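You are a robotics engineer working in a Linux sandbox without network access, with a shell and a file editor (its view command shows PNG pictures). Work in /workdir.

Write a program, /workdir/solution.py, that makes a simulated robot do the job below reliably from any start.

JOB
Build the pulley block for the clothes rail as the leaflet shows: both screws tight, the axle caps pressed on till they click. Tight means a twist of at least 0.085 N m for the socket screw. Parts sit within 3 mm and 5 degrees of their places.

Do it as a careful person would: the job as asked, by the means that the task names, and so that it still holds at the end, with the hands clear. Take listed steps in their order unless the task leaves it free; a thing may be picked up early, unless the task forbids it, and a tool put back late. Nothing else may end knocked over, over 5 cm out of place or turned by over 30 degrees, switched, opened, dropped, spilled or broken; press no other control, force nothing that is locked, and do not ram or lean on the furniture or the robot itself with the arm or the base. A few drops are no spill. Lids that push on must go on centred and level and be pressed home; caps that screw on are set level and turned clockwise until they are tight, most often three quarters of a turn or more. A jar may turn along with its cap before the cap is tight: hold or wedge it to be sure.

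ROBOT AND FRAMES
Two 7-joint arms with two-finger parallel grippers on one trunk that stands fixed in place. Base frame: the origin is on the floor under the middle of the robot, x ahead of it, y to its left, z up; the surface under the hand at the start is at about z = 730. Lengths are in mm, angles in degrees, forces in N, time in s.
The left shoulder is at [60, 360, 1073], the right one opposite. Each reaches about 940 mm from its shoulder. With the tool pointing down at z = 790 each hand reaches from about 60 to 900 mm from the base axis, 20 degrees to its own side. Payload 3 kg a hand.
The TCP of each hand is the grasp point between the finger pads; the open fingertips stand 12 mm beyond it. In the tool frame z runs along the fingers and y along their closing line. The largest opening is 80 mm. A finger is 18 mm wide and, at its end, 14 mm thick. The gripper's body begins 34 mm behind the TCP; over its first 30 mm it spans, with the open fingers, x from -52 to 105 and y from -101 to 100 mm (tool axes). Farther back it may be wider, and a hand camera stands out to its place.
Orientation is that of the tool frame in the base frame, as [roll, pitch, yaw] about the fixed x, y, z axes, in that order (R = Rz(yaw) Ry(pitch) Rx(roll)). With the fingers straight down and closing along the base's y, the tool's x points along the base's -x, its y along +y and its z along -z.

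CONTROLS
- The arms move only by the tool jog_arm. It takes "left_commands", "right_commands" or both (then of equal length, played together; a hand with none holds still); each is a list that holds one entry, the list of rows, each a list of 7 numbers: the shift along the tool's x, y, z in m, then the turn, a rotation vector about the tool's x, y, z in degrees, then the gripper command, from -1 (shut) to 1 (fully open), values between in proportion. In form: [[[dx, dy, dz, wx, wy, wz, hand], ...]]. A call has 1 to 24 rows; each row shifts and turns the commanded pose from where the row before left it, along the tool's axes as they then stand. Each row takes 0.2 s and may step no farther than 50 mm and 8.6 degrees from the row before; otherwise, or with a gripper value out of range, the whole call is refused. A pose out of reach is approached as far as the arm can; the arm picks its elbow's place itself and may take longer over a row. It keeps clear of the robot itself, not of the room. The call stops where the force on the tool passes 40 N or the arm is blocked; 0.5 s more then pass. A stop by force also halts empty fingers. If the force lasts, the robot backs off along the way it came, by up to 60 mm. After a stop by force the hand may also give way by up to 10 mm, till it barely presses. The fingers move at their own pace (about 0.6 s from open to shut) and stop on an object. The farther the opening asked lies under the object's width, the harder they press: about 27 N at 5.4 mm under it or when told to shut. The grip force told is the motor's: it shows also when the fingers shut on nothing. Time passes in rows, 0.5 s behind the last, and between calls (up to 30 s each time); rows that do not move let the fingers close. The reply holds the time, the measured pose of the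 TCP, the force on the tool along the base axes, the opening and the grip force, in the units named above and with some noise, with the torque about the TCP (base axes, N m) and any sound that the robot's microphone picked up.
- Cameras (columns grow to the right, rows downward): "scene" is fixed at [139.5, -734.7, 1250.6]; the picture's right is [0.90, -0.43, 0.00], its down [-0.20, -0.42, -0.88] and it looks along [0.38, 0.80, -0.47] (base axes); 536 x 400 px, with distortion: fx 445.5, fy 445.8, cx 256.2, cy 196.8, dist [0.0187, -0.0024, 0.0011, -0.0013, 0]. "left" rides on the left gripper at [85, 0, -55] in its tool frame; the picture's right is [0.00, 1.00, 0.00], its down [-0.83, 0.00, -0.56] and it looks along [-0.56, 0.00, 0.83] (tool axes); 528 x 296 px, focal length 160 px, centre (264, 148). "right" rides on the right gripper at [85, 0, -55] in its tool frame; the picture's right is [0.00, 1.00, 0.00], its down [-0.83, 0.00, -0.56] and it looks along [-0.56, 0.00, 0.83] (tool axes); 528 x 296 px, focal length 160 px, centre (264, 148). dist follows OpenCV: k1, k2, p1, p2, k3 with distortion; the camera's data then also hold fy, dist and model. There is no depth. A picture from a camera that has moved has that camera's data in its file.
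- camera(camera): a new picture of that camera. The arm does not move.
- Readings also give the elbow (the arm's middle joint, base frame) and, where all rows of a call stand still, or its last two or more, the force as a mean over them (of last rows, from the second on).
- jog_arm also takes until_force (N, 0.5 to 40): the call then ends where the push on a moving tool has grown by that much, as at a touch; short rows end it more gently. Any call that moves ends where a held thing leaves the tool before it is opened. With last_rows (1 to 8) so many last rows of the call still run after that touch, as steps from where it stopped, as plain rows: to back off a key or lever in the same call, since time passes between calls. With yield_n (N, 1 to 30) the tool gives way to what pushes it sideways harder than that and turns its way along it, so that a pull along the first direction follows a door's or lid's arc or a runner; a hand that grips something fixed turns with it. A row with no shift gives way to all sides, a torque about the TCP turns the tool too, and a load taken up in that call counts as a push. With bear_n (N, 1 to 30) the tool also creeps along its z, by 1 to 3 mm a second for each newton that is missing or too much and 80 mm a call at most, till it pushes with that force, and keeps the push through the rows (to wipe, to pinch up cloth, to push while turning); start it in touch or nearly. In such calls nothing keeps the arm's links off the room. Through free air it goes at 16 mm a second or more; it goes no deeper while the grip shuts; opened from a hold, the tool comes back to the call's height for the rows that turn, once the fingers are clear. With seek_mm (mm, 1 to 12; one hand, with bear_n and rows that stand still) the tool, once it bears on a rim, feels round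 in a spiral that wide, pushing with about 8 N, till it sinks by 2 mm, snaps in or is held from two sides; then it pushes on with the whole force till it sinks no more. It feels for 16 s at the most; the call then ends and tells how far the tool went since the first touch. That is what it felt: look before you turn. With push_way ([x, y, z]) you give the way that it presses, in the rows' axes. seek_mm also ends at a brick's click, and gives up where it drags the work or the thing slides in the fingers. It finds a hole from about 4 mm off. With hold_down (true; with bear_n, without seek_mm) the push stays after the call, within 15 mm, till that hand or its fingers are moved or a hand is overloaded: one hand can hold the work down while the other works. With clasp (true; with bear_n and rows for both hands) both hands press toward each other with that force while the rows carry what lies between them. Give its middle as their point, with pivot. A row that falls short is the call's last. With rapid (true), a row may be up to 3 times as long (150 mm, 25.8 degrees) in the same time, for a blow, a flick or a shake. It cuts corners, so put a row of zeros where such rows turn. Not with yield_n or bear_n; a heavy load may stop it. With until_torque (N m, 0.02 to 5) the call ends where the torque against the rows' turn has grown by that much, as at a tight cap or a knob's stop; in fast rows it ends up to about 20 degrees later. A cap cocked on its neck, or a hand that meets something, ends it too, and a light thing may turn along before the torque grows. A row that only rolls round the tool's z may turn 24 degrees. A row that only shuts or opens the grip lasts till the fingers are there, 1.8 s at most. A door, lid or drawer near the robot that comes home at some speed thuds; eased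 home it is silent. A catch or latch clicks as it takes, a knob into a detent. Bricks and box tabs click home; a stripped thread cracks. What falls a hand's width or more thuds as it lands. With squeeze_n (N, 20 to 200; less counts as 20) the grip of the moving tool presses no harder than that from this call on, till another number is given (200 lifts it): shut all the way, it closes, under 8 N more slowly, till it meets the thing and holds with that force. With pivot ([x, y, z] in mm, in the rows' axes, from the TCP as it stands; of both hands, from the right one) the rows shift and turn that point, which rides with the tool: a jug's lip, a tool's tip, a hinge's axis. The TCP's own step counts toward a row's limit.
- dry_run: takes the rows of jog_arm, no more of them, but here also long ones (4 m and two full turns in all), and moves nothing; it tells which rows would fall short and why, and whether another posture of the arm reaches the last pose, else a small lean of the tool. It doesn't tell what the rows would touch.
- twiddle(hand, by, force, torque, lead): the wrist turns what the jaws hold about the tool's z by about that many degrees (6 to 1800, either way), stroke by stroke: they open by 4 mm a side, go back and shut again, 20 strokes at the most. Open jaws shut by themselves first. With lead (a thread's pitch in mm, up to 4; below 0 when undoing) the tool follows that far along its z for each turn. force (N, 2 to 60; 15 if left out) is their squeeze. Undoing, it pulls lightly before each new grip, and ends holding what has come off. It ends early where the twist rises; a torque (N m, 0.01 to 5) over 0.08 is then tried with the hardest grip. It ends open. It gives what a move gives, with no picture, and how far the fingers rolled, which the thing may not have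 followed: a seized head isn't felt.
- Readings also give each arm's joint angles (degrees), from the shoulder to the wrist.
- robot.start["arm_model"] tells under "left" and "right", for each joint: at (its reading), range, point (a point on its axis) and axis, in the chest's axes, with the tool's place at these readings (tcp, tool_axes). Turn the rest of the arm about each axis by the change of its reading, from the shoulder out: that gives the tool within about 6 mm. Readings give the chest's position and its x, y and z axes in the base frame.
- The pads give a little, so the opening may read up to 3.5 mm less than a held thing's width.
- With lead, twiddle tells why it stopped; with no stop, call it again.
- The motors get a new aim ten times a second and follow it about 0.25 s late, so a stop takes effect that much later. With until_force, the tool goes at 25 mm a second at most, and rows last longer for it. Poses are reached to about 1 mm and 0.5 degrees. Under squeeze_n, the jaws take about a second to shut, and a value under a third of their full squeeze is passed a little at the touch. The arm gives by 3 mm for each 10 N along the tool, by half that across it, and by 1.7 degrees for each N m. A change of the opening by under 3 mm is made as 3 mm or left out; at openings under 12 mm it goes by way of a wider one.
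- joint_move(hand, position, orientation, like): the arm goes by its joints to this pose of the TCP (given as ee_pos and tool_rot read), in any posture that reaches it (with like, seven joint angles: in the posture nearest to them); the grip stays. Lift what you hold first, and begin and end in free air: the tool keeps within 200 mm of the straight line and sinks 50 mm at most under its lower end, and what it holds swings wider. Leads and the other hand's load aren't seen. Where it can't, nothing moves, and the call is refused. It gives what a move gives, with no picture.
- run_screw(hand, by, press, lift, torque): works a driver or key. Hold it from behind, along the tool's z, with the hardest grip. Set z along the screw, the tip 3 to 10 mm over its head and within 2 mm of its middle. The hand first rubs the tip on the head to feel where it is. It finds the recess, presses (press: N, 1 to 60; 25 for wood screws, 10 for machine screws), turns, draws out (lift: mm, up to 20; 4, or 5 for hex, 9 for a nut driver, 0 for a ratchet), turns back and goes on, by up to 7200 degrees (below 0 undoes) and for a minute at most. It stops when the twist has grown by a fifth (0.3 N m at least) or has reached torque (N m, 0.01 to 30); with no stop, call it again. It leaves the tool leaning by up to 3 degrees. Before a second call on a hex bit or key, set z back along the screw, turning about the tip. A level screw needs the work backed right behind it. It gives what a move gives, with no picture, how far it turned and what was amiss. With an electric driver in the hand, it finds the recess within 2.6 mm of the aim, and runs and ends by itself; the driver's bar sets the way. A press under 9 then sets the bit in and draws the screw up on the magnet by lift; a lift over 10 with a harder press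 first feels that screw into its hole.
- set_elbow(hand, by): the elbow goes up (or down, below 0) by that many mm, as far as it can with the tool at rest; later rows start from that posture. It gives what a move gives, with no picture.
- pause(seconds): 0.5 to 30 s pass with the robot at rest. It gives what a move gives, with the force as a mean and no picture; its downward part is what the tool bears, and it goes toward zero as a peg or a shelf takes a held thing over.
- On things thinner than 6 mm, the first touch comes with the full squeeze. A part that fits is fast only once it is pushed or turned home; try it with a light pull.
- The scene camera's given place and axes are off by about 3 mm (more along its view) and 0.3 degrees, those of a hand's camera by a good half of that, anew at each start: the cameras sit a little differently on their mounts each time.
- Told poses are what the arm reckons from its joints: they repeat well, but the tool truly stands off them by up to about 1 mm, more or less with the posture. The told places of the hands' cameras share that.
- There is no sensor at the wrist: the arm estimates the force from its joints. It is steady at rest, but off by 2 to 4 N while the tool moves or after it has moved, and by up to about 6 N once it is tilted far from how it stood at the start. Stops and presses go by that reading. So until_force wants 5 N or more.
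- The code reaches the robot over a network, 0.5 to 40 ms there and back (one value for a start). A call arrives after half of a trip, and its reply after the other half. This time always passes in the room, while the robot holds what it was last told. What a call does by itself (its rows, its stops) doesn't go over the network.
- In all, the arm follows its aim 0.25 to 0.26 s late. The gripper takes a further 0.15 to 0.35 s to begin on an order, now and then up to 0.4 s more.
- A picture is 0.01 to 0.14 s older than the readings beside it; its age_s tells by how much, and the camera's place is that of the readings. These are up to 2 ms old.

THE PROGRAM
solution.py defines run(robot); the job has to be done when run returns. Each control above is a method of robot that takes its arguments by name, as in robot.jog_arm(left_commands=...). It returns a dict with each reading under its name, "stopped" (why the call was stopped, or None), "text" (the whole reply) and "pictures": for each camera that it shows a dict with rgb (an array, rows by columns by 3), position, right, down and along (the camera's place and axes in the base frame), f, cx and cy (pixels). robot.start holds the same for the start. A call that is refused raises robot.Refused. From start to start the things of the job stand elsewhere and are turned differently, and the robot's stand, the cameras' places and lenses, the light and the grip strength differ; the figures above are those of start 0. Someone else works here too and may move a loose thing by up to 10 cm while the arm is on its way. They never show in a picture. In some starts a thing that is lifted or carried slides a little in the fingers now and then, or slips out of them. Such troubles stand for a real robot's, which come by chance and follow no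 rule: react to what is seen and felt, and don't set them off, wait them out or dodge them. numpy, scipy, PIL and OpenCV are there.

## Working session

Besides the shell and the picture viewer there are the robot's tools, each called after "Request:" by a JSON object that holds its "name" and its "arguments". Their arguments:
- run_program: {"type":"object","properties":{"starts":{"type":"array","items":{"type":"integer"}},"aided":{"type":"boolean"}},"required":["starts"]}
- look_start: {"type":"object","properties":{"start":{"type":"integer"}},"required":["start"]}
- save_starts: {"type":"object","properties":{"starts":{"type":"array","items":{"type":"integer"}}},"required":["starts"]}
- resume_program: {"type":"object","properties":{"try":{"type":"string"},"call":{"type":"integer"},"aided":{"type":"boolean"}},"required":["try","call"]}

Start 0 reads:
clock: 0.0
left_ee_pos: [487.0, 246.2, 980.1]
left_tool_rot: [-180.0, 0.0, 180.0]
left_contact_force: [0.0, 0.0, 0.0]
left_moment: [0.0, 0.0, 0.0]
left_width: 80.0
left_finger_force: 0.1
left_joint angles: [9.5, -10.6, 5.5, 145.3, 1.4, 45.3, 13.9]
left_elbow: [80.9, 348.1, 1399.1]
right_ee_pos: [563.3, -173.2, 1080.0]
right_tool_rot: [-180.0, 0.0, -180.0]
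right_contact_force: [0.0, 0.0, 0.0]
right_moment: [0.0, 0.0, 0.0]
right_width: 80.0
right_finger_force: 0.0
right_joint angles: [15.9, -2.2, 4.4, 119.8, 0.2, 62.4, 20.2]
right_elbow: [126.0, -334.7, 1392.0]
chest position: [0.1, 0.0, 1072.9]
chest axes: [[1.0, 0.0004, 0.0], [-0.0004, 1.0, 0.0], [0.0, 0.0, 1.0]]
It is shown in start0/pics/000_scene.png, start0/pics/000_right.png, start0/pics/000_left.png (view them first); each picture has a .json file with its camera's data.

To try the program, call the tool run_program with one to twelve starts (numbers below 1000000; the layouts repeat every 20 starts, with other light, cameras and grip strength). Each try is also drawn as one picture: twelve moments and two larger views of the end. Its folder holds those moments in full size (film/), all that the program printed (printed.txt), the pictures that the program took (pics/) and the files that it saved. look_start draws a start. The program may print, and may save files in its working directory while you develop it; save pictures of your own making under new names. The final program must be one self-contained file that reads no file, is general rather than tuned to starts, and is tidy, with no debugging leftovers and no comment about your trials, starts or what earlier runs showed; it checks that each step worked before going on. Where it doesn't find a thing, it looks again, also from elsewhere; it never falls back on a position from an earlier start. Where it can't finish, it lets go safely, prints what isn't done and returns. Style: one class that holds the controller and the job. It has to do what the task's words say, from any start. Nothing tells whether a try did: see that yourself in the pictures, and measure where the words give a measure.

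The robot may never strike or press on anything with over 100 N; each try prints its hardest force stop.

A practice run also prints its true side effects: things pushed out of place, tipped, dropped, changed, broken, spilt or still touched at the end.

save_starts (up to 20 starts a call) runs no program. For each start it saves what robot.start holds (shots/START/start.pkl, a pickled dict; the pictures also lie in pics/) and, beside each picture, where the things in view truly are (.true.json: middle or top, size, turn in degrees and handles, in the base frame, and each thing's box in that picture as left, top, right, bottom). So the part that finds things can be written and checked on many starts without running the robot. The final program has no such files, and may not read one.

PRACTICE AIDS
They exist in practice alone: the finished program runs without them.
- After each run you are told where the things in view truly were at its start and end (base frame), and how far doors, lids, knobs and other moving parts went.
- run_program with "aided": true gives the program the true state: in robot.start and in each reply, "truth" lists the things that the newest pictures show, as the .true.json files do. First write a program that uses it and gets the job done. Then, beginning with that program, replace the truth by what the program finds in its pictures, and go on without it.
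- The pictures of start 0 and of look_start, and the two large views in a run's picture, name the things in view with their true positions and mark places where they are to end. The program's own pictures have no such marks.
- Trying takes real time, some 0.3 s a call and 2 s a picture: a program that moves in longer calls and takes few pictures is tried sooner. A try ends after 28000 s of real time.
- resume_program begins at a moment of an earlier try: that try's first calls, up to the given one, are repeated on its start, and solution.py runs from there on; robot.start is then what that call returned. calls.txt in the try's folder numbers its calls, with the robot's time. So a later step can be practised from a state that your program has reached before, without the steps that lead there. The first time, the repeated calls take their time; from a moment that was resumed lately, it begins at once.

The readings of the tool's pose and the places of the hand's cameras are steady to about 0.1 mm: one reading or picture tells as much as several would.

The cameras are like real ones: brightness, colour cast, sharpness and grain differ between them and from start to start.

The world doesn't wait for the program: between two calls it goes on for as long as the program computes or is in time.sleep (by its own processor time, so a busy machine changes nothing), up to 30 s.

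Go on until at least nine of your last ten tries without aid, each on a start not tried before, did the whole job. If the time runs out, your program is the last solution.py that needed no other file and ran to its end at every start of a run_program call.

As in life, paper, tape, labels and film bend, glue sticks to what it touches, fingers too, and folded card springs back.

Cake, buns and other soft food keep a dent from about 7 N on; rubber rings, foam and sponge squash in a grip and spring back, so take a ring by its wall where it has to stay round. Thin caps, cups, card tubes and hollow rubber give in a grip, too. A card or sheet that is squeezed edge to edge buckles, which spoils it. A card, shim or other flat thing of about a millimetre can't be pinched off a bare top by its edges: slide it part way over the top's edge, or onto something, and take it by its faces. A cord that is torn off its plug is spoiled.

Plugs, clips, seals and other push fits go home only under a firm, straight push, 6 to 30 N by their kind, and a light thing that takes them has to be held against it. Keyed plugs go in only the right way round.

```bash
cd /workdir; ls -laR . | head -50; cat start0/pics/*.json
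```

```text
.:
total 16
drwxr-xr-x  4 agent agent 4096 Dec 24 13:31 .
drwxr-xr-x 22 root  root  4096 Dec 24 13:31 ..
drwxr-xr-x  2 agent agent 4096 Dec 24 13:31 pics
drwxr-xr-x  3 agent agent 4096 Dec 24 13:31 start0

./pics:
total 8
drwxr-xr-x 2 agent agent 4096 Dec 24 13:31 .
drwxr-xr-x 4 agent agent 4096 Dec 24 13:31 ..

./start0:
total 12
drwxr-xr-x 3 agent agent 4096 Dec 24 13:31 .
drwxr-xr-x 4 agent agent 4096 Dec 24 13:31 ..
drwxr-xr-x 2 agent agent 4096 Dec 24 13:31 pics

./start0/pics:
total 760
drwxr-xr-x 2 agent agent   4096 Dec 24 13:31 .
drwxr-xr-x 3 agent agent   4096 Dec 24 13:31 ..
-rw-r--r-- 1 agent agent    193 Jan  1  1970 000_left.json
-rw-r--r-- 1 agent agent 217183 Jan  1  1970 000_left.png
-rw-r--r-- 1 agent agent    194 Jan  1  1970 000_right.json
-rw-r--r-- 1 agent agent 240702 Jan  1  1970 000_right.png
-rw-r--r-- 1 agent agent    276 Jan  1  1970 000_scene.json
-rw-r--r-- 1 agent agent 291035 Jan  1  1970 000_scene.png
{"position": [401.0, 245.9, 1035.8], "right": [-0.0012, 1.0, 0.0014], "down": [0.8268, 0.0002, 0.5625], "along": [0.5625, 0.0018, -0.8268], "f": 160.1, "cx": 264.0, "cy": 148.0, "age_s": 0.039}{"position": [479.5, -173.6, 1134.8], "right": [-0.0011, 1.0, 0.0009], "down": [0.8266, 0.0004, 0.5628], "along": [0.5628, 0.0013, -0.8266], "f": 160.1, "cx": 264.0, "cy": 148.0, "age_s": 0.021}{"position": [139.5, -734.7, 1250.6], "right": [0.9029, -0.4298, 0.0], "down": [-0.2014, -0.4231, -0.8834], "along": [0.3797, 0.7976, -0.4686], "f": 445.5, "cx": 256.2, "cy": 196.8, "fy": 445.8, "dist": [0.0187, -0.0024, 0.0011, -0.0013, 0], "model": "radial", "age_s": 0.054}
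```

View /workdir/start0/pics/000_scene.png

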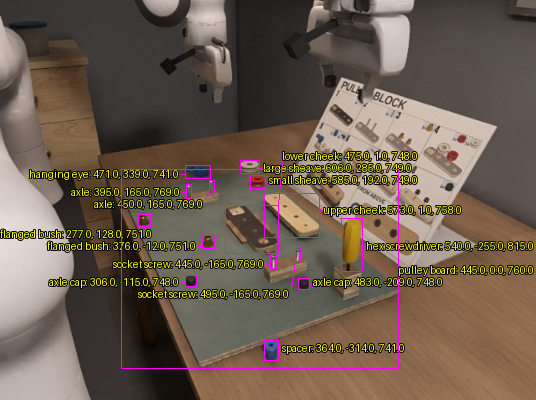

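View /workdir/start0/pics/000_right.png

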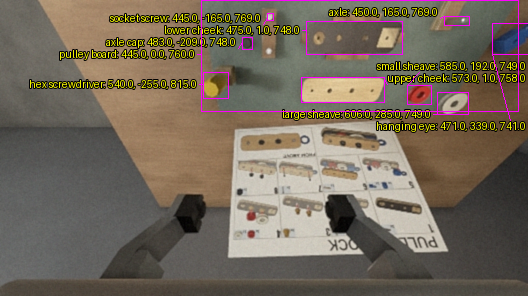

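View /workdir/start0/pics/000_left.png

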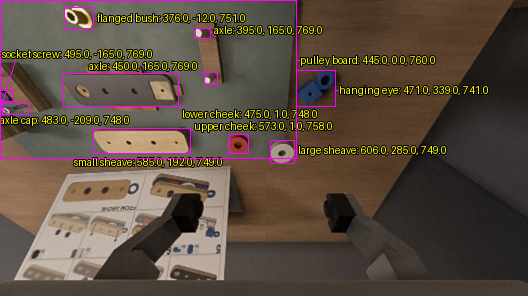

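Request:
{"name": "save_starts", "arguments": {"starts": [0,1,2,3,4,5,6,7,8,9,10,11,12,13,14,15,16,17,18,19]}}

```text
shots/0: start.pkl, pics/000_scene.true.json, pics/000_right.true.json, pics/000_left.true.json
shots/1: start.pkl, pics/000_scene.true.json, pics/000_right.true.json, pics/000_left.true.json
shots/2: start.pkl, pics/000_scene.true.json, pics/000_right.true.json, pics/000_left.true.json
shots/3: start.pkl, pics/000_scene.true.json, pics/000_right.true.json, pics/000_left.true.json
shots/4: start.pkl, pics/000_scene.true.json, pics/000_right.true.json, pics/000_left.true.json
shots/5: start.pkl, pics/000_scene.true.json, pics/000_right.true.json, pics/000_left.true.json
shots/6: start.pkl, pics/000_scene.true.json, pics/000_right.true.json, pics/000_left.true.json
shots/7: start.pkl, pics/000_scene.true.json, pics/000_right.true.json, pics/000_left.true.json
shots/8: start.pkl, pics/000_scene.true.json, pics/000_right.true.json, pics/000_left.true.json
shots/9: start.pkl, pics/000_scene.true.json, pics/000_right.true.json, pics/000_left.true.json
shots/10: start.pkl, pics/000_scene.true.json, pics/000_right.true.json, pics/000_left.true.json
shots/11: start.pkl, pics/000_scene.true.json, pics/000_right.true.json, pics/000_left.true.json
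shots/12: start.pkl, pics/000_scene.true.json, pics/000_right.true.json, pics/000_left.true.json
shots/13: start.pkl, pics/000_scene.true.json, pics/000_right.true.json, pics/000_left.true.json
shots/14: start.pkl, pics/000_scene.true.json, pics/000_right.true.json, pics/000_left.true.json
shots/15: start.pkl, pics/000_scene.true.json, pics/000_right.true.json, pics/000_left.true.json
shots/16: start.pkl, pics/000_scene.true.json, pics/000_right.true.json, pics/000_left.true.json
shots/17: start.pkl, pics/000_scene.true.json, pics/000_right.true.json, pics/000_left.true.json
shots/18: start.pkl, pics/000_scene.true.json, pics/000_right.true.json, pics/000_left.true.json
shots/19: start.pkl, pics/000_scene.true.json, pics/000_right.true.json, pics/000_left.true.json
```

```bash
cd /workdir; nproc; free -g; python3 -c "import numpy, scipy, cv2, PIL, sys; print(sys.version, numpy.__version__, scipy.__version__, cv2.__version__, PIL.__version__)"; pip list 2>/dev/null | head -50
```

```text
2
               total        used        free      shared  buff/cache   available
Mem:               3           0           3           0           0           3
Swap:              0           0           0
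3.13.15 (main, Aug  5 2026, 12:25:43) [GCC 15.3.0] 2.3.5 1.16.1 4.12.0 12.3.0
```

```bash
cd /workdir; ls -la shots/0 shots/0/pics; cat shots/0/pics/000_scene.true.json; echo; cat shots/0/pics/000_left.true.json; python3 -c "
import pickle
d=pickle.load(open('shots/0/start.pkl','rb'))
for k,v in d.items():
    if k=='pictures':
        for c,p in v.items():
            print(c,{a:(b.shape if a=='rgb' else b) for a,b in p.items()})
    else: print(k,repr(v))
"
```

```text
shots/0:
total 1564
drwxr-xr-x  3 agent agent    4096 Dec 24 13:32 .
drwxr-xr-x 22 agent agent    4096 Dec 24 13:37 ..
drwxr-xr-x  2 agent agent    4096 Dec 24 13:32 pics
-rw-r--r--  1 agent agent 1585647 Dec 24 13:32 start.pkl

shots/0/pics:
total 752
drwxr-xr-x 2 agent agent   4096 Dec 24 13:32 .
drwxr-xr-x 3 agent agent   4096 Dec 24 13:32 ..
-rw-r--r-- 1 agent agent    193 Jan  1  1970 000_left.json
-rw-r--r-- 1 agent agent 209593 Jan  1  1970 000_left.png
-rw-r--r-- 1 agent agent   2569 Jan  1  1970 000_left.true.json
-rw-r--r-- 1 agent agent    194 Jan  1  1970 000_right.json
-rw-r--r-- 1 agent agent 238668 Jan  1  1970 000_right.png
-rw-r--r-- 1 agent agent   2547 Jan  1  1970 000_right.true.json
-rw-r--r-- 1 agent agent    276 Jan  1  1970 000_scene.json
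-rw-r--r-- 1 agent agent 279984 Jan  1  1970 000_scene.png
-rw-r--r-- 1 agent agent   2738 Jan  1  1970 000_scene.true.json
{"time_s": 0.0, "things": [{"name": "upper cheek", "centre": [573.0, 1.0, 758.0], "size": [178.0, 52.0, 12.0], "yaw": -90.0, "tilt": 0, "foot_top_z": [752.0, 764.0], "box": [264, 193, 319, 237]}, {"name": "axle", "centre": [395.0, 165.0, 769.0], "size": [10.0, 10.0, 46.0], "yaw": -90.0, "tilt": 0, "foot_top_z": [746.0, 792.0], "box": [186, 184, 191, 198]}, {"name": "flanged bush", "centre": [277.0, 128.0, 751.0], "size": [24.0, 24.0, 18.0], "yaw": 54.0, "tilt": 0, "foot_top_z": [742.0, 759.0], "box": [138, 214, 150, 226]}, {"name": "large sheave", "centre": [606.0, 285.0, 749.0], "size": [50.0, 50.0, 15.0], "yaw": -171.0, "tilt": 0, "foot_top_z": [742.0, 757.0], "box": [240, 160, 259, 173]}, {"name": "axle", "centre": [450.0, 165.0, 769.0], "size": [10.0, 10.0, 46.0], "yaw": -90.0, "tilt": 0, "foot_top_z": [746.0, 792.0], "box": [209, 180, 214, 193]}, {"name": "flanged bush", "centre": [376.0, -12.0, 751.0], "size": [24.0, 24.0, 18.0], "yaw": 100.0, "tilt": 0, "foot_top_z": [742.0, 759.0], "box": [202, 235, 214, 248]}, {"name": "small sheave", "centre": [585.0, 192.0, 749.0], "size": [40.0, 40.0, 15.0], "yaw": 137.0, "tilt": 0, "foot_top_z": [742.0, 757.0], "box": [250, 175, 265, 188]}, {"name": "hanging eye", "centre": [471.0, 339.0, 741.0], "size": [63.0, 30.0, 22.0], "yaw": -49.0, "tilt": 0, "foot_top_z": [730.0, 752.0], "box": [185, 165, 210, 178]}, {"name": "spacer", "centre": [364.0, -314.0, 741.0], "size": [20.0, 20.0, 22.0], "yaw": 142.0, "tilt": 0, "foot_top_z": [730.0, 752.0], "box": [264, 340, 278, 360]}, {"name": "axle cap", "centre": [306.0, -115.0, 748.0], "size": [19.0, 19.0, 13.0], "yaw": -177.0, "tilt": 0, "foot_top_z": [742.0, 755.0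], "box": [185, 275, 196, 286]}, {"name": "socket screw", "centre": [445.0, -165.0, 769.0], "size": [10.0, 10.0, 46.0], "yaw": -90.0, "tilt": 0, "foot_top_z": [746.0, 792.0], "box": [270, 253, 276, 268]}, {"name": "axle cap", "centre": [483.0, -209.0, 748.0], "size": [19.0, 19.0, 13.0], "yaw": 33.0, "tilt": 0, "foot_top_z": [742.0, 755.0], "box": [298, 278, 309, 289]}, {"name": "socket screw", "centre": [495.0, -165.0, 769.0], "size": [10.0, 10.0, 46.0], "yaw": -90.0, "tilt": 0, "foot_top_z": [746.0, 792.0], "box": [295, 247, 300, 261]}, {"name": "hex screwdriver", "centre": [540.0, -255.0, 815.0], "size": [28.0, 28.0, 138.0], "yaw": -90.0, "tilt": 0, "foot_top_z": [746.0, 884.0], "box": [341, 218, 362, 271]}, {"name": "lower cheek", "centre": [475.0, 1.0, 748.0], "size": [178.0, 52.0, 12.0], "yaw": -90.0, "tilt": 0, "foot_top_z": [742.0, 754.0], "box": [225, 205, 278, 253]}, {"name": "pulley board", "centre": [445.0, 0.0, 760.0], "size": [580.0, 370.0, 60.0], "yaw": -90.0, "tilt": 0, "foot_top_z": [730.0, 790.0], "box": [121, 169, 398, 368]}]}
{"time_s": 0.0, "things": [{"name": "upper cheek", "centre": [573.0, 1.0, 758.0], "size": [178.0, 52.0, 12.0], "yaw": -90.0, "tilt": 0, "foot_top_z": [752.0, 764.0], "box": [93, 128, 190, 153]}, {"name": "axle", "centre": [395.0, 165.0, 769.0], "size": [10.0, 10.0, 46.0], "yaw": -90.0, "tilt": 0, "foot_top_z": [746.0, 792.0], "box": [195, 28, 210, 38]}, {"name": "flanged bush", "centre": [277.0, 128.0, 751.0], "size": [24.0, 24.0, 18.0], "yaw": 54.0, "tilt": 0, "foot_top_z": [742.0, 759.0]}, {"name": "large sheave", "centre": [606.0, 285.0, 749.0], "size": [50.0, 50.0, 15.0], "yaw": -171.0, "tilt": 0, "foot_top_z": [742.0, 757.0], "box": [270, 140, 294, 163]}, {"name": "axle", "centre": [450.0, 165.0, 769.0], "size": [10.0, 10.0,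 46.0], "yaw": -90.0, "tilt": 0, "foot_top_z": [746.0, 792.0], "box": [204, 72, 217, 84]}, {"name": "flanged bush", "centre": [376.0, -12.0, 751.0], "size": [24.0, 24.0, 18.0], "yaw": 100.0, "tilt": 0, "foot_top_z": [742.0, 759.0], "box": [64, 7, 93, 28]}, {"name": "small sheave", "centre": [585.0, 192.0, 749.0], "size": [40.0, 40.0, 15.0], "yaw": 137.0, "tilt": 0, "foot_top_z": [742.0, 757.0], "box": [229, 134, 248, 153]}, {"name": "hanging eye", "centre": [471.0, 339.0, 741.0], "size": [63.0, 30.0, 22.0], "yaw": -49.0, "tilt": 0, "foot_top_z": [730.0, 752.0], "box": [296, 70, 335, 106]}, {"name": "spacer", "centre": [364.0, -314.0, 741.0], "size": [20.0, 20.0, 22.0], "yaw": 142.0, "tilt": 0, "foot_top_z": [730.0, 752.0]}, {"name": "axle cap", "centre": [306.0, -115.0, 748.0], "size": [19.0, 19.0, 13.0], "yaw": -177.0, "tilt": 0, "foot_top_z": [742.0, 755.0]}, {"name": "socket screw", "centre": [445.0, -165.0, 769.0], "size": [10.0, 10.0, 46.0], "yaw": -90.0, "tilt": 0, "foot_top_z": [746.0, 792.0]}, {"name": "axle cap", "centre": [483.0, -209.0, 748.0], "size": [19.0, 19.0, 13.0], "yaw": 33.0, "tilt": 0, "foot_top_z": [742.0, 755.0], "box": [0, 90, 13, 101]}, {"name": "socket screw", "centre": [495.0, -165.0, 769.0], "size": [10.0, 10.0, 46.0], "yaw": -90.0, "tilt": 0, "foot_top_z": [746.0, 792.0], "box": [2, 103, 28, 114]}, {"name": "hex screwdriver", "centre": [540.0, -255.0, 815.0], "size": [28.0, 28.0, 138.0], "yaw": -90.0, "tilt": 0, "foot_top_z": [746.0, 884.0]}, {"name": "lower cheek", "centre": [475.0, 1.0, 748.0], "size": [178.0, 52.0, 12.0], "yaw": -90.0, "tilt": 0, "foot_top_z": [742.0, 754.0], "box": [63, 73, 178, 106]}, {"name": "pulley board", "centre": [445.0, 0.0, 760.0], "size": [580.0, 370.0, 60.0], "yaw": -90.0, "tilt": 0, "foot_top_z": [730.0, 790.0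], "box": [0, 0, 296, 158]}]}stopped None
text 'clock: 0.0\nleft_ee_pos: [487.0, 246.2, 980.1]\nleft_tool_rot: [-180.0, 0.0, 180.0]\nleft_contact_force: [0.0, 0.0, 0.0]\nleft_moment: [0.0, 0.0, 0.0]\nleft_width: 80.0\nleft_finger_force: 0.1\nleft_joint angles: [9.5, -10.6, 5.5, 145.3, 1.4, 45.3, 13.9]\nleft_elbow: [80.9, 348.1, 1399.1]\nright_ee_pos: [563.3, -173.2, 1080.0]\nright_tool_rot: [-180.0, 0.0, -180.0]\nright_contact_force: [0.0, 0.0, 0.0]\nright_moment: [0.0, 0.0, 0.0]\nright_width: 80.0\nright_finger_force: 0.0\nright_joint angles: [15.9, -2.2, 4.4, 119.8, 0.2, 62.4, 20.2]\nright_elbow: [126.0, -334.7, 1392.0]\nchest position: [0.1, 0.0, 1072.9]\nchest axes: [[1.0, 0.0004, 0.0], [-0.0004, 1.0, 0.0], [0.0, 0.0, 1.0]]'
clock 0.0
left_ee_pos [487.0, 246.2, 980.1]
left_tool_rot [-180.0, 0.0, 180.0]
left_contact_force [0.0, 0.0, 0.0]
left_moment [0.0, 0.0, 0.0]
left_width 80.0
left_finger_force 0.1
left_joint angles [9.5, -10.6, 5.5, 145.3, 1.4, 45.3, 13.9]
left_elbow [80.9, 348.1, 1399.1]
right_ee_pos [563.3, -173.2, 1080.0]
right_tool_rot [-180.0, 0.0, -180.0]
right_contact_force [0.0, 0.0, 0.0]
right_moment [0.0, 0.0, 0.0]
right_width 80.0
right_finger_force 0.0
right_joint angles [15.9, -2.2, 4.4, 119.8, 0.2, 62.4, 20.2]
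right_elbow [126.0, -334.7, 1392.0]
chest position [0.1, 0.0, 1072.9]
chest axes [[1.0, 0.0004, 0.0], [-0.0004, 1.0, 0.0], [0.0, 0.0, 1.0]]
scene {'position': array([ 139.5, -734.7, 1250.6]), 'right': array([ 0.9029, -0.4298,  0.    ]), 'down': array([-0.2014, -0.4231, -0.8834]), 'along': array([ 0.3797,  0.7976, -0.4686]), 'f': 445.5, 'cx': 256.2, 'cy': 196.8, 'fy': 445.8, 'dist': array([ 0.0187, -0.0024,  0.0011, -0.0013,  0.    ]), 'model': 'radial', 'age_s': 0.054, 'rgb': (400, 536, 3)}
right {'position': array([ 479.5, -173.6, 1134.8]), 'right': array([-1.1e-03,  1.0e+00,  9.0e-04]), 'down': array([8.266e-01, 4.000e-04, 5.628e-01]), 'along': array([ 0.5628,  0.0013, -0.8266]), 'f': 160.1, 'cx': 264.0, 'cy': 148.0, 'age_s': 0.021, 'rgb': (296, 528, 3)}
left {'position': array([ 401. ,  245.9, 1035.8]), 'right': array([-0.0012,  1.    ,  0.0014]), 'down': array([8.268e-01, 2.000e-04, 5.625e-01]), 'along': array([ 0.5625,  0.0018, -0.8268]), 'f': 160.1, 'cx': 264.0, 'cy': 148.0, 'age_s': 0.039, 'rgb': (296, 528, 3)}
arm_model {'left': {'at': [9.5, -10.57, 5.49, 145.27, 1.41, 45.3, 13.91], 'range': [[-164.0, 164.0], [-99.0, 99.0], [-164.0, 164.0], [6.0, 174.0], [-164.0, 164.0], [-33.0, 179.0], [-209.0, 119.0]], 'point': [[60.0, 360.0, 0.0], [60.0, 360.0, 0.0], [2.8, 369.6, 310.6], [81.1, 348.5, 325.7], [401.8, 267.0, 114.0], [401.8, 267.0, 114.0], [487.1, 245.9, 7.0]], 'axis': [[0.0, 0.0, -1.0], [0.1651, 0.9863, 0.0], [0.181, -0.0303, -0.983], [0.2571, 0.9662, 0.0176], [-0.6896, 0.1707, 0.7038], [0.2403, 0.9707, 0.0001], [0.0006, -0.0002, 1.0]], 'slides': [False, False, False, False, False, False, False], 'tcp': [487.1, 245.9, -93.0], 'tool_axes': [[-1.0, -0.0001, 0.0006], [-0.0001, 1.0, 0.0002], [-0.0006, 0.0002, -1.0]]}, 'right': {'at': [15.93, -2.2, 4.36, 119.8, 0.2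, 62.4, 20.22], 'range': [[-164.0, 164.0], [-99.0, 99.0], [-164.0, 164.0], [6.0, 174.0], [-164.0, 164.0], [-33.0, 179.0], [-209.0, 119.0]], 'point': [[60.0, -360.0, 0.0], [60.0, -360.0, 0.0], [48.3, -363.3, 315.8], [125.6, -334.7, 318.9], [480.8, -203.8, 214.1], [480.8, -203.8, 214.1], [563.4, -173.4, 107.1]], 'axis': [[0.0, 0.0, 1.0], [-0.2745, 0.9616, 0.0], [-0.037, -0.0105, 0.9993], [-0.3468, 0.9379, -0.0029], [0.8317, 0.3061, -0.4633], [-0.3453, 0.9385, 0.0002], [0.0, 0.0002, -1.0]], 'slides': [False, False, False, False, False, False, False], 'tcp': [563.4, -173.3, 7.1], 'tool_axes': [[-1.0, 0.0003, 0.0], [0.0003, 1.0, 0.0002], [0.0, 0.0002, -1.0]]}}
```

```bash
cd /workdir; python3 -c "
import json,pickle,numpy as np
from PIL import Image
for s in range(20):
    t=json.load(open(f'shots/{s}/pics/000_scene.true.json'))['things']
    d=pickle.load(open(f'shots/{s}/start.pkl','rb'))
    print('---',s,d['left_ee_pos'],d['left_tool_rot'],d['right_ee_pos'],d['right_tool_rot'],d['chest position'],d['pictures']['scene']['position'], d['pictures']['scene']['rgb'].shape, d['pictures']['scene']['f'],d['pictures']['left']['f'],d['pictures']['right']['f'],d['pictures']['left']['rgb'].shape)
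    for x in sorted(t,key=lambda x:x['name']): print('   ',x['name'],x['centre'],x['size'],x['yaw'],x['tilt'])
" > layouts.txt; head -150 layouts.txt; grep -e '---' layouts.txt
python3 -c "
from PIL import Image
for k in range(2):
  W=Image.new('RGB',(536*4,400*3))
  for i in range(10):
    W.paste(Image.open(f'shots/{k*10+i}/pics/000_scene.png'),((i%4)*536,(i//4)*400))
  W.save(f'm{k}.png')
"
```

```text
--- 0 [487.0, 246.2, 980.1] [-180.0, 0.0, 180.0] [563.3, -173.2, 1080.0] [-180.0, 0.0, -180.0] [0.1, 0.0, 1072.9] [ 139.5 -734.7 1250.6] (400, 536, 3) 445.5 160.1 160.1 (296, 528, 3)
    axle [395.0, 165.0, 769.0] [10.0, 10.0, 46.0] -90.0 0
    axle [450.0, 165.0, 769.0] [10.0, 10.0, 46.0] -90.0 0
    axle cap [306.0, -115.0, 748.0] [19.0, 19.0, 13.0] -177.0 0
    axle cap [483.0, -209.0, 748.0] [19.0, 19.0, 13.0] 33.0 0
    flanged bush [277.0, 128.0, 751.0] [24.0, 24.0, 18.0] 54.0 0
    flanged bush [376.0, -12.0, 751.0] [24.0, 24.0, 18.0] 100.0 0
    hanging eye [471.0, 339.0, 741.0] [63.0, 30.0, 22.0] -49.0 0
    hex screwdriver [540.0, -255.0, 815.0] [28.0, 28.0, 138.0] -90.0 0
    large sheave [606.0, 285.0, 749.0] [50.0, 50.0, 15.0] -171.0 0
    lower cheek [475.0, 1.0, 748.0] [178.0, 52.0, 12.0] -90.0 0
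    pulley board [445.0, 0.0, 760.0] [580.0, 370.0, 60.0] -90.0 0
    small sheave [585.0, 192.0, 749.0] [40.0, 40.0, 15.0] 137.0 0
    socket screw [445.0, -165.0, 769.0] [10.0, 10.0, 46.0] -90.0 0
    socket screw [495.0, -165.0, 769.0] [10.0, 10.0, 46.0] -90.0 0
    spacer [364.0, -314.0, 741.0] [20.0, 20.0, 22.0] 142.0 0
    upper cheek [573.0, 1.0, 758.0] [178.0, 52.0, 12.0] -90.0 0
--- 1 [551.8, 233.1, 1073.1] [-180.0, 0.0, -179.9] [512.8, -217.3, 991.6] [-180.0, -0.1, 180.0] [-0.1, -0.0, 1073.2] [  195.4 -1156.5  1198. ] (400, 536, 3) 550.1 160.1 160.1 (296, 528, 3)
    axle [395.0, 165.0, 769.0] [10.0, 10.0, 46.0] -90.0 0
    axle [450.0, 165.0, 769.0] [10.0, 10.0, 46.0] -90.0 0
    axle cap [381.0, -210.0, 748.0] [19.0, 19.0, 13.0] 69.0 0
    axle cap [461.0, -346.0, 736.0] [19.0, 19.0, 13.0] -120.0 0
    flanged bush [376.0, 312.0, 739.0] [24.0, 24.0, 18.0] 107.0 0
    flanged bush [302.0, 29.0, 751.0] [24.0, 24.0, 18.0] -95.0 0
    hanging eye [303.0, 122.0, 753.0] [63.0, 30.0, 22.0] -144.0 0
    hex screwdriver [540.0, -255.0, 815.0] [28.0, 28.0, 138.0] -90.0 0
    large sheave [607.0, 289.0, 749.0] [50.0, 50.0, 15.0] -106.0 0
    lower cheek [475.0, 1.0, 748.0] [178.0, 52.0, 12.0] -90.0 0
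    pulley board [445.0, 0.0, 760.0] [580.0, 370.0, 60.0] -90.0 0
    small sheave [524.0, 324.0, 737.0] [40.0, 40.0, 15.0] -62.0 0
    socket screw [445.0, -165.0, 769.0] [10.0, 10.0, 46.0] -90.0 0
    socket screw [495.0, -165.0, 769.0] [10.0, 10.0, 46.0] -90.0 0
    spacer [305.0, -99.0, 753.0] [20.0, 20.0, 22.0] 123.0 0
    upper cheek [573.0, 1.0, 758.0] [178.0, 52.0, 12.0] -90.0 0
--- 2 [516.3, 90.0, 985.8] [180.0, 0.0, -179.9] [533.0, -258.8, 1023.7] [-180.0, 0.0, -180.0] [-0.1, -0.0, 1072.9] [ 105.3 -888.1 1172.6] (400, 536, 3) 511.8 160.1 160.1 (296, 528, 3)
    axle [395.0, 115.0, 769.0] [10.0, 10.0, 46.0] -90.0 0
    axle [450.0, 115.0, 769.0] [10.0, 10.0, 46.0] -90.0 0
    axle cap [379.0, -403.0, 736.0] [19.0, 19.0, 13.0] 23.0 0
    axle cap [444.0, -391.0, 736.0] [19.0, 19.0, 13.0] -114.0 0
    flanged bush [274.0, 46.0, 751.0] [24.0, 24.0, 18.0] -74.0 0
    flanged bush [417.0, 182.0, 751.0] [24.0, 24.0, 18.0] 142.0 0
    hanging eye [298.0, -100.0, 753.0] [63.0, 30.0, 22.0] 65.0 0
    hex screwdriver [540.0, -305.0, 815.0] [28.0, 28.0, 138.0] -90.0 0
    large sheave [568.0, 109.0, 749.0] [50.0, 50.0, 15.0] 171.0 0
    lower cheek [475.0, -49.0, 748.0] [178.0, 52.0, 12.0] -90.0 0
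    pulley board [445.0, -50.0, 760.0] [580.0, 370.0, 60.0] -90.0 0
    small sheave [610.0, 182.0, 749.0] [40.0, 40.0, 15.0] 125.0 0
    socket screw [445.0, -215.0, 769.0] [10.0, 10.0, 46.0] -90.0 0
    socket screw [495.0, -215.0, 769.0] [10.0, 10.0, 46.0] -90.0 0
    spacer [307.0, -291.0, 753.0] [20.0, 20.0, 22.0] 124.0 0
    upper cheek [573.0, -49.0, 758.0] [178.0, 52.0, 12.0] -90.0 0
--- 3 [476.6, 303.8, 1052.7] [180.0, 0.0, 179.9] [508.7, -131.7, 981.4] [180.0, 0.0, -180.0] [0.2, 0.0, 1073.0] [ 291.9 -723.  1146.4] (400, 536, 3) 475.2 160.1 160.1 (296, 528, 3)
    axle [395.0, 215.0, 769.0] [10.0, 10.0, 46.0] -90.0 0
    axle [450.0, 215.0, 769.0] [10.0, 10.0, 46.0] -90.0 0
    axle cap [491.0, -159.0, 748.0] [19.0, 19.0, 13.0] -12.0 0
    axle cap [308.0, -237.0, 748.0] [19.0, 19.0, 13.0] -119.0 0
    flanged bush [452.0, 392.0, 739.0] [24.0, 24.0, 18.0] -77.0 0
    flanged bush [296.0, 228.0, 751.0] [24.0, 24.0, 18.0] 62.0 0
    hanging eye [318.0, -23.0, 753.0] [63.0, 30.0, 22.0] -77.0 0
    hex screwdriver [540.0, -205.0, 815.0] [28.0, 28.0, 138.0] -90.0 0
    large sheave [512.0, 306.0, 749.0] [50.0, 50.0, 15.0] -34.0 0
    lower cheek [475.0, 51.0, 748.0] [178.0, 52.0, 12.0] -90.0 0
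    pulley board [445.0, 50.0, 760.0] [580.0, 370.0, 60.0] -90.0 0
    small sheave [593.0, 310.0, 749.0] [40.0, 40.0, 15.0] -176.0 0
    socket screw [445.0, -115.0, 769.0] [10.0, 10.0, 46.0] -90.0 0
    socket screw [495.0, -115.0, 769.0] [10.0, 10.0, 46.0] -90.0 0
    spacer [352.0, -117.0, 753.0] [20.0, 20.0, 22.0] 75.0 0
    upper cheek [573.0, 51.0, 758.0] [178.0, 52.0, 12.0] -90.0 0
--- 4 [479.5, 74.9, 1042.1] [-180.0, 0.0, -179.9] [591.4, -368.9, 1064.2] [-180.0, 0.0, -180.0] [-0.0, 0.1, 1072.8] [  64.6 -825.2 1049.4] (400, 536, 3) 550.1 160.1 160.1 (296, 528, 3)
    axle [495.0, 65.0, 769.0] [10.0, 10.0, 46.0] -90.0 0
    axle [550.0, 65.0, 769.0] [10.0, 10.0, 46.0] -90.0 0
    axle cap [426.0, -318.0, 748.0] [19.0, 19.0, 13.0] -143.0 0
    axle cap [431.0, -236.0, 748.0] [19.0, 19.0, 13.0] 12.0 0
    flanged bush [424.0, 128.0, 751.0] [24.0, 24.0, 18.0] 23.0 0
    flanged bush [372.0, -65.0, 751.0] [24.0, 24.0, 18.0] 38.0 0
    hanging eye [452.0, -93.0, 753.0] [63.0, 30.0, 22.0] 34.0 0
    hex screwdriver [640.0, -355.0, 815.0] [28.0, 28.0, 138.0] -90.0 0
    large sheave [598.0, 224.0, 737.0] [50.0, 50.0, 15.0] -99.0 0
    lower cheek [575.0, -99.0, 748.0] [178.0, 52.0, 12.0] -90.0 0
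    pulley board [545.0, -100.0, 760.0] [580.0, 370.0, 60.0] -90.0 0
    small sheave [660.0, 33.0, 749.0] [40.0, 40.0, 15.0] -130.0 0
    socket screw [545.0, -265.0, 769.0] [10.0, 10.0, 46.0] -90.0 0
    socket screw [595.0, -265.0, 769.0] [10.0, 10.0, 46.0] -90.0 0
    spacer [539.0, 213.0, 740.0] [20.0, 20.0, 22.0] 0.0 90
    upper cheek [673.0, -99.0, 758.0] [178.0, 52.0, 12.0] -90.0 0
--- 5 [497.4, 309.5, 1065.9] [180.0, -0.1, 180.0] [637.3, -171.3, 1011.7] [180.0, 0.0, 180.0] [0.0, 0.1, 1073.0] [ 149.3  820.  1123.6] (400, 536, 3) 519.8 160.1 160.1 (296, 528, 3)
    axle [545.0, 215.0, 769.0] [10.0, 10.0, 46.0] -90.0 0
    axle [600.0, 215.0, 769.0] [10.0, 10.0, 46.0] -90.0 0
    axle cap [489.0, -233.0, 748.0] [19.0, 19.0, 13.0] -86.0 0
    axle cap [433.0, -18.0, 748.0] [19.0, 19.0, 13.0] 48.0 0
    flanged bush [441.0, 158.0, 751.0] [24.0, 24.0, 18.0] -95.0 0
    flanged bush [501.0, 369.0, 739.0] [24.0, 24.0, 18.0] 2.0 0
    hanging eye [607.0, -208.0, 753.0] [63.0, 30.0, 22.0] 155.0 0
    hex screwdriver [690.0, -205.0, 815.0] [28.0, 28.0, 138.0] -90.0 0
    large sheave [697.0, 346.0, 747.0] [50.0, 50.0, 15.0] 101.0 26
    lower cheek [625.0, 51.0, 748.0] [178.0, 52.0, 12.0] -90.0 0
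    pulley board [595.0, 50.0, 760.0] [580.0, 370.0, 60.0] -90.0 0
    small sheave [738.0, 181.0, 749.0] [40.0, 40.0, 15.0] -108.0 0
    socket screw [595.0, -115.0, 769.0] [10.0, 10.0, 46.0] -90.0 0
    socket screw [645.0, -115.0, 769.0] [10.0, 10.0, 46.0] -90.0 0
    spacer [453.0, 286.0, 753.0] [20.0, 20.0, 22.0] 47.0 0
    upper cheek [723.0, 51.0, 758.0] [178.0, 52.0, 12.0] -90.0 0
--- 6 [586.6, 260.8, 1037.1] [-180.0, 0.0, -180.0] [661.9, -183.2, 1077.9] [-180.0, 0.0, -180.0] [-0.0, -0.1, 1072.9] [ 302.5 -741.1 1200.4] (400, 536, 3) 483.2 160.1 160.1 (296, 528, 3)
    axle [445.0, 165.0, 769.0] [10.0, 10.0, 46.0] -90.0 0
    axle [500.0, 165.0, 769.0] [10.0, 10.0, 46.0] -90.0 0
    axle cap [400.0, -217.0, 748.0] [19.0, 19.0, 13.0] 50.0 0
    axle cap [352.0, -65.0, 748.0] [19.0, 19.0, 13.0] -16.0 0
    flanged bush [451.0, 84.0, 751.0] [24.0, 24.0, 18.0] -167.0 0
    flanged bush [462.0, 263.0, 751.0] [24.0, 24.0, 18.0] -100.0 0
    hanging eye [372.0, 62.0, 753.0] [63.0, 30.0, 22.0] 139.0 0
    hex screwdriver [590.0, -255.0, 815.0] [28.0, 28.0, 138.0] -90.0 0
    large sheave [576.0, 271.0, 749.0] [50.0, 50.0, 15.0] 47.0 0
    lower cheek [525.0, 1.0, 748.0] [178.0, 52.0, 12.0] -90.0 0
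    pulley leaflet [818.0, -15.0, 863.0] [420.0, 193.0, 265.0] -94.0 0
    small sheave [666.0, 297.0, 747.0] [40.0, 40.0, 15.0] 106.0 31
    socket screw [495.0, -165.0, 769.0] [10.0, 10.0, 46.0] -90.0 0
    socket screw [545.0, -165.0, 769.0] [10.0, 10.0, 46.0] -90.0 0
    spacer [332.0, -218.0, 753.0] [20.0, 20.0, 22.0] 157.0 0
    upper cheek [623.0, 1.0, 758.0] [178.0, 52.0, 12.0] -90.0 0
--- 7 [598.0, 227.3, 1063.2] [-180.0, 0.0, 180.0] [570.3, -200.7, 1037.3] [-180.0, 0.0, -180.0] [0.2, 0.2, 1073.0] [ 292.5  818.  1180.8] (400, 536, 3) 507.7 160.1 160.1 (296, 528, 3)
    axle [445.0, 115.0, 769.0] [10.0, 10.0, 46.0] -90.0 0
    axle [500.0, 115.0, 769.0] [10.0, 10.0, 46.0] -90.0 0
    axle cap [458.0, -120.0, 748.0] [19.0, 19.0, 13.0] -139.0 0
    axle cap [410.0, -155.0, 748.0] [19.0, 19.0, 13.0] 44.0 0
    flanged bush [358.0, 173.0, 751.0] [24.0, 24.0, 18.0] 95.0 0
    flanged bush [349.0, 93.0, 751.0] [24.0, 24.0, 18.0] 91.0 0
    hanging eye [387.0, 274.0, 741.0] [63.0, 30.0, 22.0] 53.0 0
    hex screwdriver [590.0, -305.0, 815.0] [28.0, 28.0, 138.0] -90.0 0
    large sheave [587.0, 283.0, 737.0] [50.0, 50.0, 15.0] 52.0 0
    lower cheek [525.0, -49.0, 748.0] [178.0, 52.0, 12.0] -90.0 0
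    pulley leaflet [828.0, -156.0, 863.0] [420.0, 193.0, 265.0] -95.0 0
    small sheave [552.0, 115.0, 749.0] [40.0, 40.0, 15.0] 18.0 0
    socket screw [495.0, -215.0, 769.0] [10.0, 10.0, 46.0] -90.0 0
    socket screw [545.0, -215.0, 769.0] [10.0, 10.0, 46.0] -90.0 0
    spacer [537.0, -282.0, 753.0] [20.0, 20.0, 22.0] -38.0 0
    upper cheek [623.0, -49.0, 758.0] [178.0, 52.0, 12.0] -90.0 0
--- 8 [607.6, 294.9, 1084.1] [180.0, -0.1, -179.9] [595.8, -219.8, 984.2] [-180.0, 0.0, -180.0] [0.0, 0.1, 1072.9] [ 265.8  804.9 1252.2] (400, 536, 3) 497.7 160.1 160.1 (296, 528, 3)
    axle [445.0, 165.0, 769.0] [10.0, 10.0, 46.0] -90.0 0
    axle [500.0, 165.0, 769.0] [10.0, 10.0, 46.0] -90.0 0
    axle cap [343.0, -91.0, 748.0] [19.0, 19.0, 13.0] -169.0 0
    axle cap [462.0, -97.0, 748.0] [19.0, 19.0, 13.0] -3.0 0
    flanged bush [504.0, 330.0, 739.0] [24.0, 24.0, 18.0] -61.0 0
    flanged bush [532.0, 287.0, 751.0] [24.0, 24.0, 18.0] 174.0 0
    hanging eye [414.0, -226.0, 753.0] [63.0, 30.0, 22.0] 85.0 0
    hex screwdriver [590.0, -255.0, 815.0] [28.0, 28.0, 138.0] -90.0 0
    large sheave [561.0, 166.0, 749.0] [50.0, 50.0, 15.0] 93.0 0
    lower cheek [525.0, 1.0, 748.0] [178.0, 52.0, 12.0] -90.0 0
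    pulley board [495.0, 0.0, 760.0] [580.0, 370.0, 60.0] -90.0 0
    small sheave [672.0, 279.0, 749.0] [40.0, 40.0, 15.0] 75.0 0
    socket screw [495.0, -165.0, 769.0] [10.0, 10.0, 46.0] -90.0 0
--- 0 [487.0, 246.2, 980.1] [-180.0, 0.0, 180.0] [563.3, -173.2, 1080.0] [-180.0, 0.0, -180.0] [0.1, 0.0, 1072.9] [ 139.5 -734.7 1250.6] (400, 536, 3) 445.5 160.1 160.1 (296, 528, 3)
--- 1 [551.8, 233.1, 1073.1] [-180.0, 0.0, -179.9] [512.8, -217.3, 991.6] [-180.0, -0.1, 180.0] [-0.1, -0.0, 1073.2] [  195.4 -1156.5  1198. ] (400, 536, 3) 550.1 160.1 160.1 (296, 528, 3)
--- 2 [516.3, 90.0, 985.8] [180.0, 0.0, -179.9] [533.0, -258.8, 1023.7] [-180.0, 0.0, -180.0] [-0.1, -0.0, 1072.9] [ 105.3 -888.1 1172.6] (400, 536, 3) 511.8 160.1 160.1 (296, 528, 3)
--- 3 [476.6, 303.8, 1052.7] [180.0, 0.0, 179.9] [508.7, -131.7, 981.4] [180.0, 0.0, -180.0] [0.2, 0.0, 1073.0] [ 291.9 -723.  1146.4] (400, 536, 3) 475.2 160.1 160.1 (296, 528, 3)
--- 4 [479.5, 74.9, 1042.1] [-180.0, 0.0, -179.9] [591.4, -368.9, 1064.2] [-180.0, 0.0, -180.0] [-0.0, 0.1, 1072.8] [  64.6 -825.2 1049.4] (400, 536, 3) 550.1 160.1 160.1 (296, 528, 3)
--- 5 [497.4, 309.5, 1065.9] [180.0, -0.1, 180.0] [637.3, -171.3, 1011.7] [180.0, 0.0, 180.0] [0.0, 0.1, 1073.0] [ 149.3  820.  1123.6] (400, 536, 3) 519.8 160.1 160.1 (296, 528, 3)
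--- 6 [586.6, 260.8, 1037.1] [-180.0, 0.0, -180.0] [661.9, -183.2, 1077.9] [-180.0, 0.0, -180.0] [-0.0, -0.1, 1072.9] [ 302.5 -741.1 1200.4] (400, 536, 3) 483.2 160.1 160.1 (296, 528, 3)
--- 7 [598.0, 227.3, 1063.2] [-180.0, 0.0, 180.0] [570.3, -200.7, 1037.3] [-180.0, 0.0, -180.0] [0.2, 0.2, 1073.0] [ 292.5  818.  1180.8] (400, 536, 3) 507.7 160.1 160.1 (296, 528, 3)
--- 8 [607.6, 294.9, 1084.1] [180.0, -0.1, -179.9] [595.8, -219.8, 984.2] [-180.0, 0.0, -180.0] [0.0, 0.1, 1072.9] [ 265.8  804.9 1252.2] (400, 536, 3) 497.7 160.1 160.1 (296, 528, 3)
--- 9 [568.9, 166.9, 1055.9] [-180.0, -0.1, 179.9] [461.1, -276.7, 1059.0] [180.0, 0.0, 180.0] [0.1, 0.0, 1072.9] [ 175.9  688.5 1168.1] (400, 536, 3) 512.7 160.1 160.1 (296, 528, 3)
--- 10 [556.9, 148.5, 1037.9] [-180.0, 0.0, -180.0] [591.6, -293.0, 1062.0] [180.0, 0.0, -180.0] [0.0, -0.1, 1073.0] [  -3.9 -720.4 1057.8] (400, 536, 3) 550.1 160.1 160.1 (296, 528, 3)
--- 11 [527.9, 326.6, 1066.1] [-180.0, 0.0, -180.0] [599.9, -170.8, 1072.3] [-180.0, 0.0, -180.0] [-0.0, 0.2, 1073.1] [ 173.1 -672.9 1145.3] (400, 536, 3) 478.6 160.1 160.1 (296, 528, 3)
--- 12 [525.2, 151.1, 1045.0] [179.9, -0.1, 180.0] [463.1, -252.2, 992.8] [179.9, -0.1, 179.9] [0.1, 0.1, 1073.0] [ -61.1 -790.5 1067.2] (400, 536, 3) 550.1 160.1 160.1 (296, 528, 3)
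--- 13 [458.9, 266.8, 1008.6] [-180.0, 0.0, 180.0] [663.1, -116.3, 1037.6] [180.0, 0.0, 180.0] [0.0, -0.1, 1073.0] [ 112.3 -713.1 1174.2] (400, 536, 3) 492.1 160.1 160.1 (296, 528, 3)
--- 14 [544.5, 244.4, 1057.6] [-180.0, 0.1, -180.0] [482.7, -250.2, 1051.4] [180.0, 0.0, 180.0] [0.0, -0.1, 1073.1] [ 336.6  786.8 1115.7] (400, 536, 3) 510.9 160.1 160.1 (296, 528, 3)
--- 15 [613.1, 279.1, 1047.4] [180.0, -0.1, 180.0] [587.0, -259.4, 1016.8] [180.0, 0.1, -179.9] [0.0, -0.1, 1073.0] [ 267.6 -861.1 1132.9] (400, 536, 3) 470.1 160.1 160.1 (296, 528, 3)
--- 16 [543.3, 173.0, 999.3] [180.0, 0.0, -179.9] [535.9, -287.3, 1002.4] [-180.0, 0.0, -179.9] [0.0, -0.1, 1073.1] [ 167.  -861.3 1065.5] (400, 536, 3) 482.6 160.1 160.1 (296, 528, 3)
--- 17 [578.5, 185.9, 1070.9] [-180.0, 0.0, -179.9] [560.6, -317.3, 1057.6] [-180.0, 0.0, 179.9] [0.1, -0.1, 1073.1] [ 254.7 1075.6 1387.2] (400, 536, 3) 550.1 160.1 160.1 (296, 528, 3)
--- 18 [596.5, 340.1, 1067.1] [180.0, 0.0, 179.9] [597.6, -180.0, 1001.5] [-180.0, -0.1, -180.0] [-0.1, -0.0, 1073.0] [ 199.4  815.7 1255.6] (400, 536, 3) 462.7 160.1 160.1 (296, 528, 3)
--- 19 [524.2, 382.3, 1085.4] [180.0, 0.0, 180.0] [406.9, -54.7, 1079.6] [180.0, 0.0, 180.0] [0.1, -0.2, 1073.0] [ 162.6  843.4 1158.5] (400, 536, 3) 544.6 160.1 160.1 (296, 528, 3)
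```

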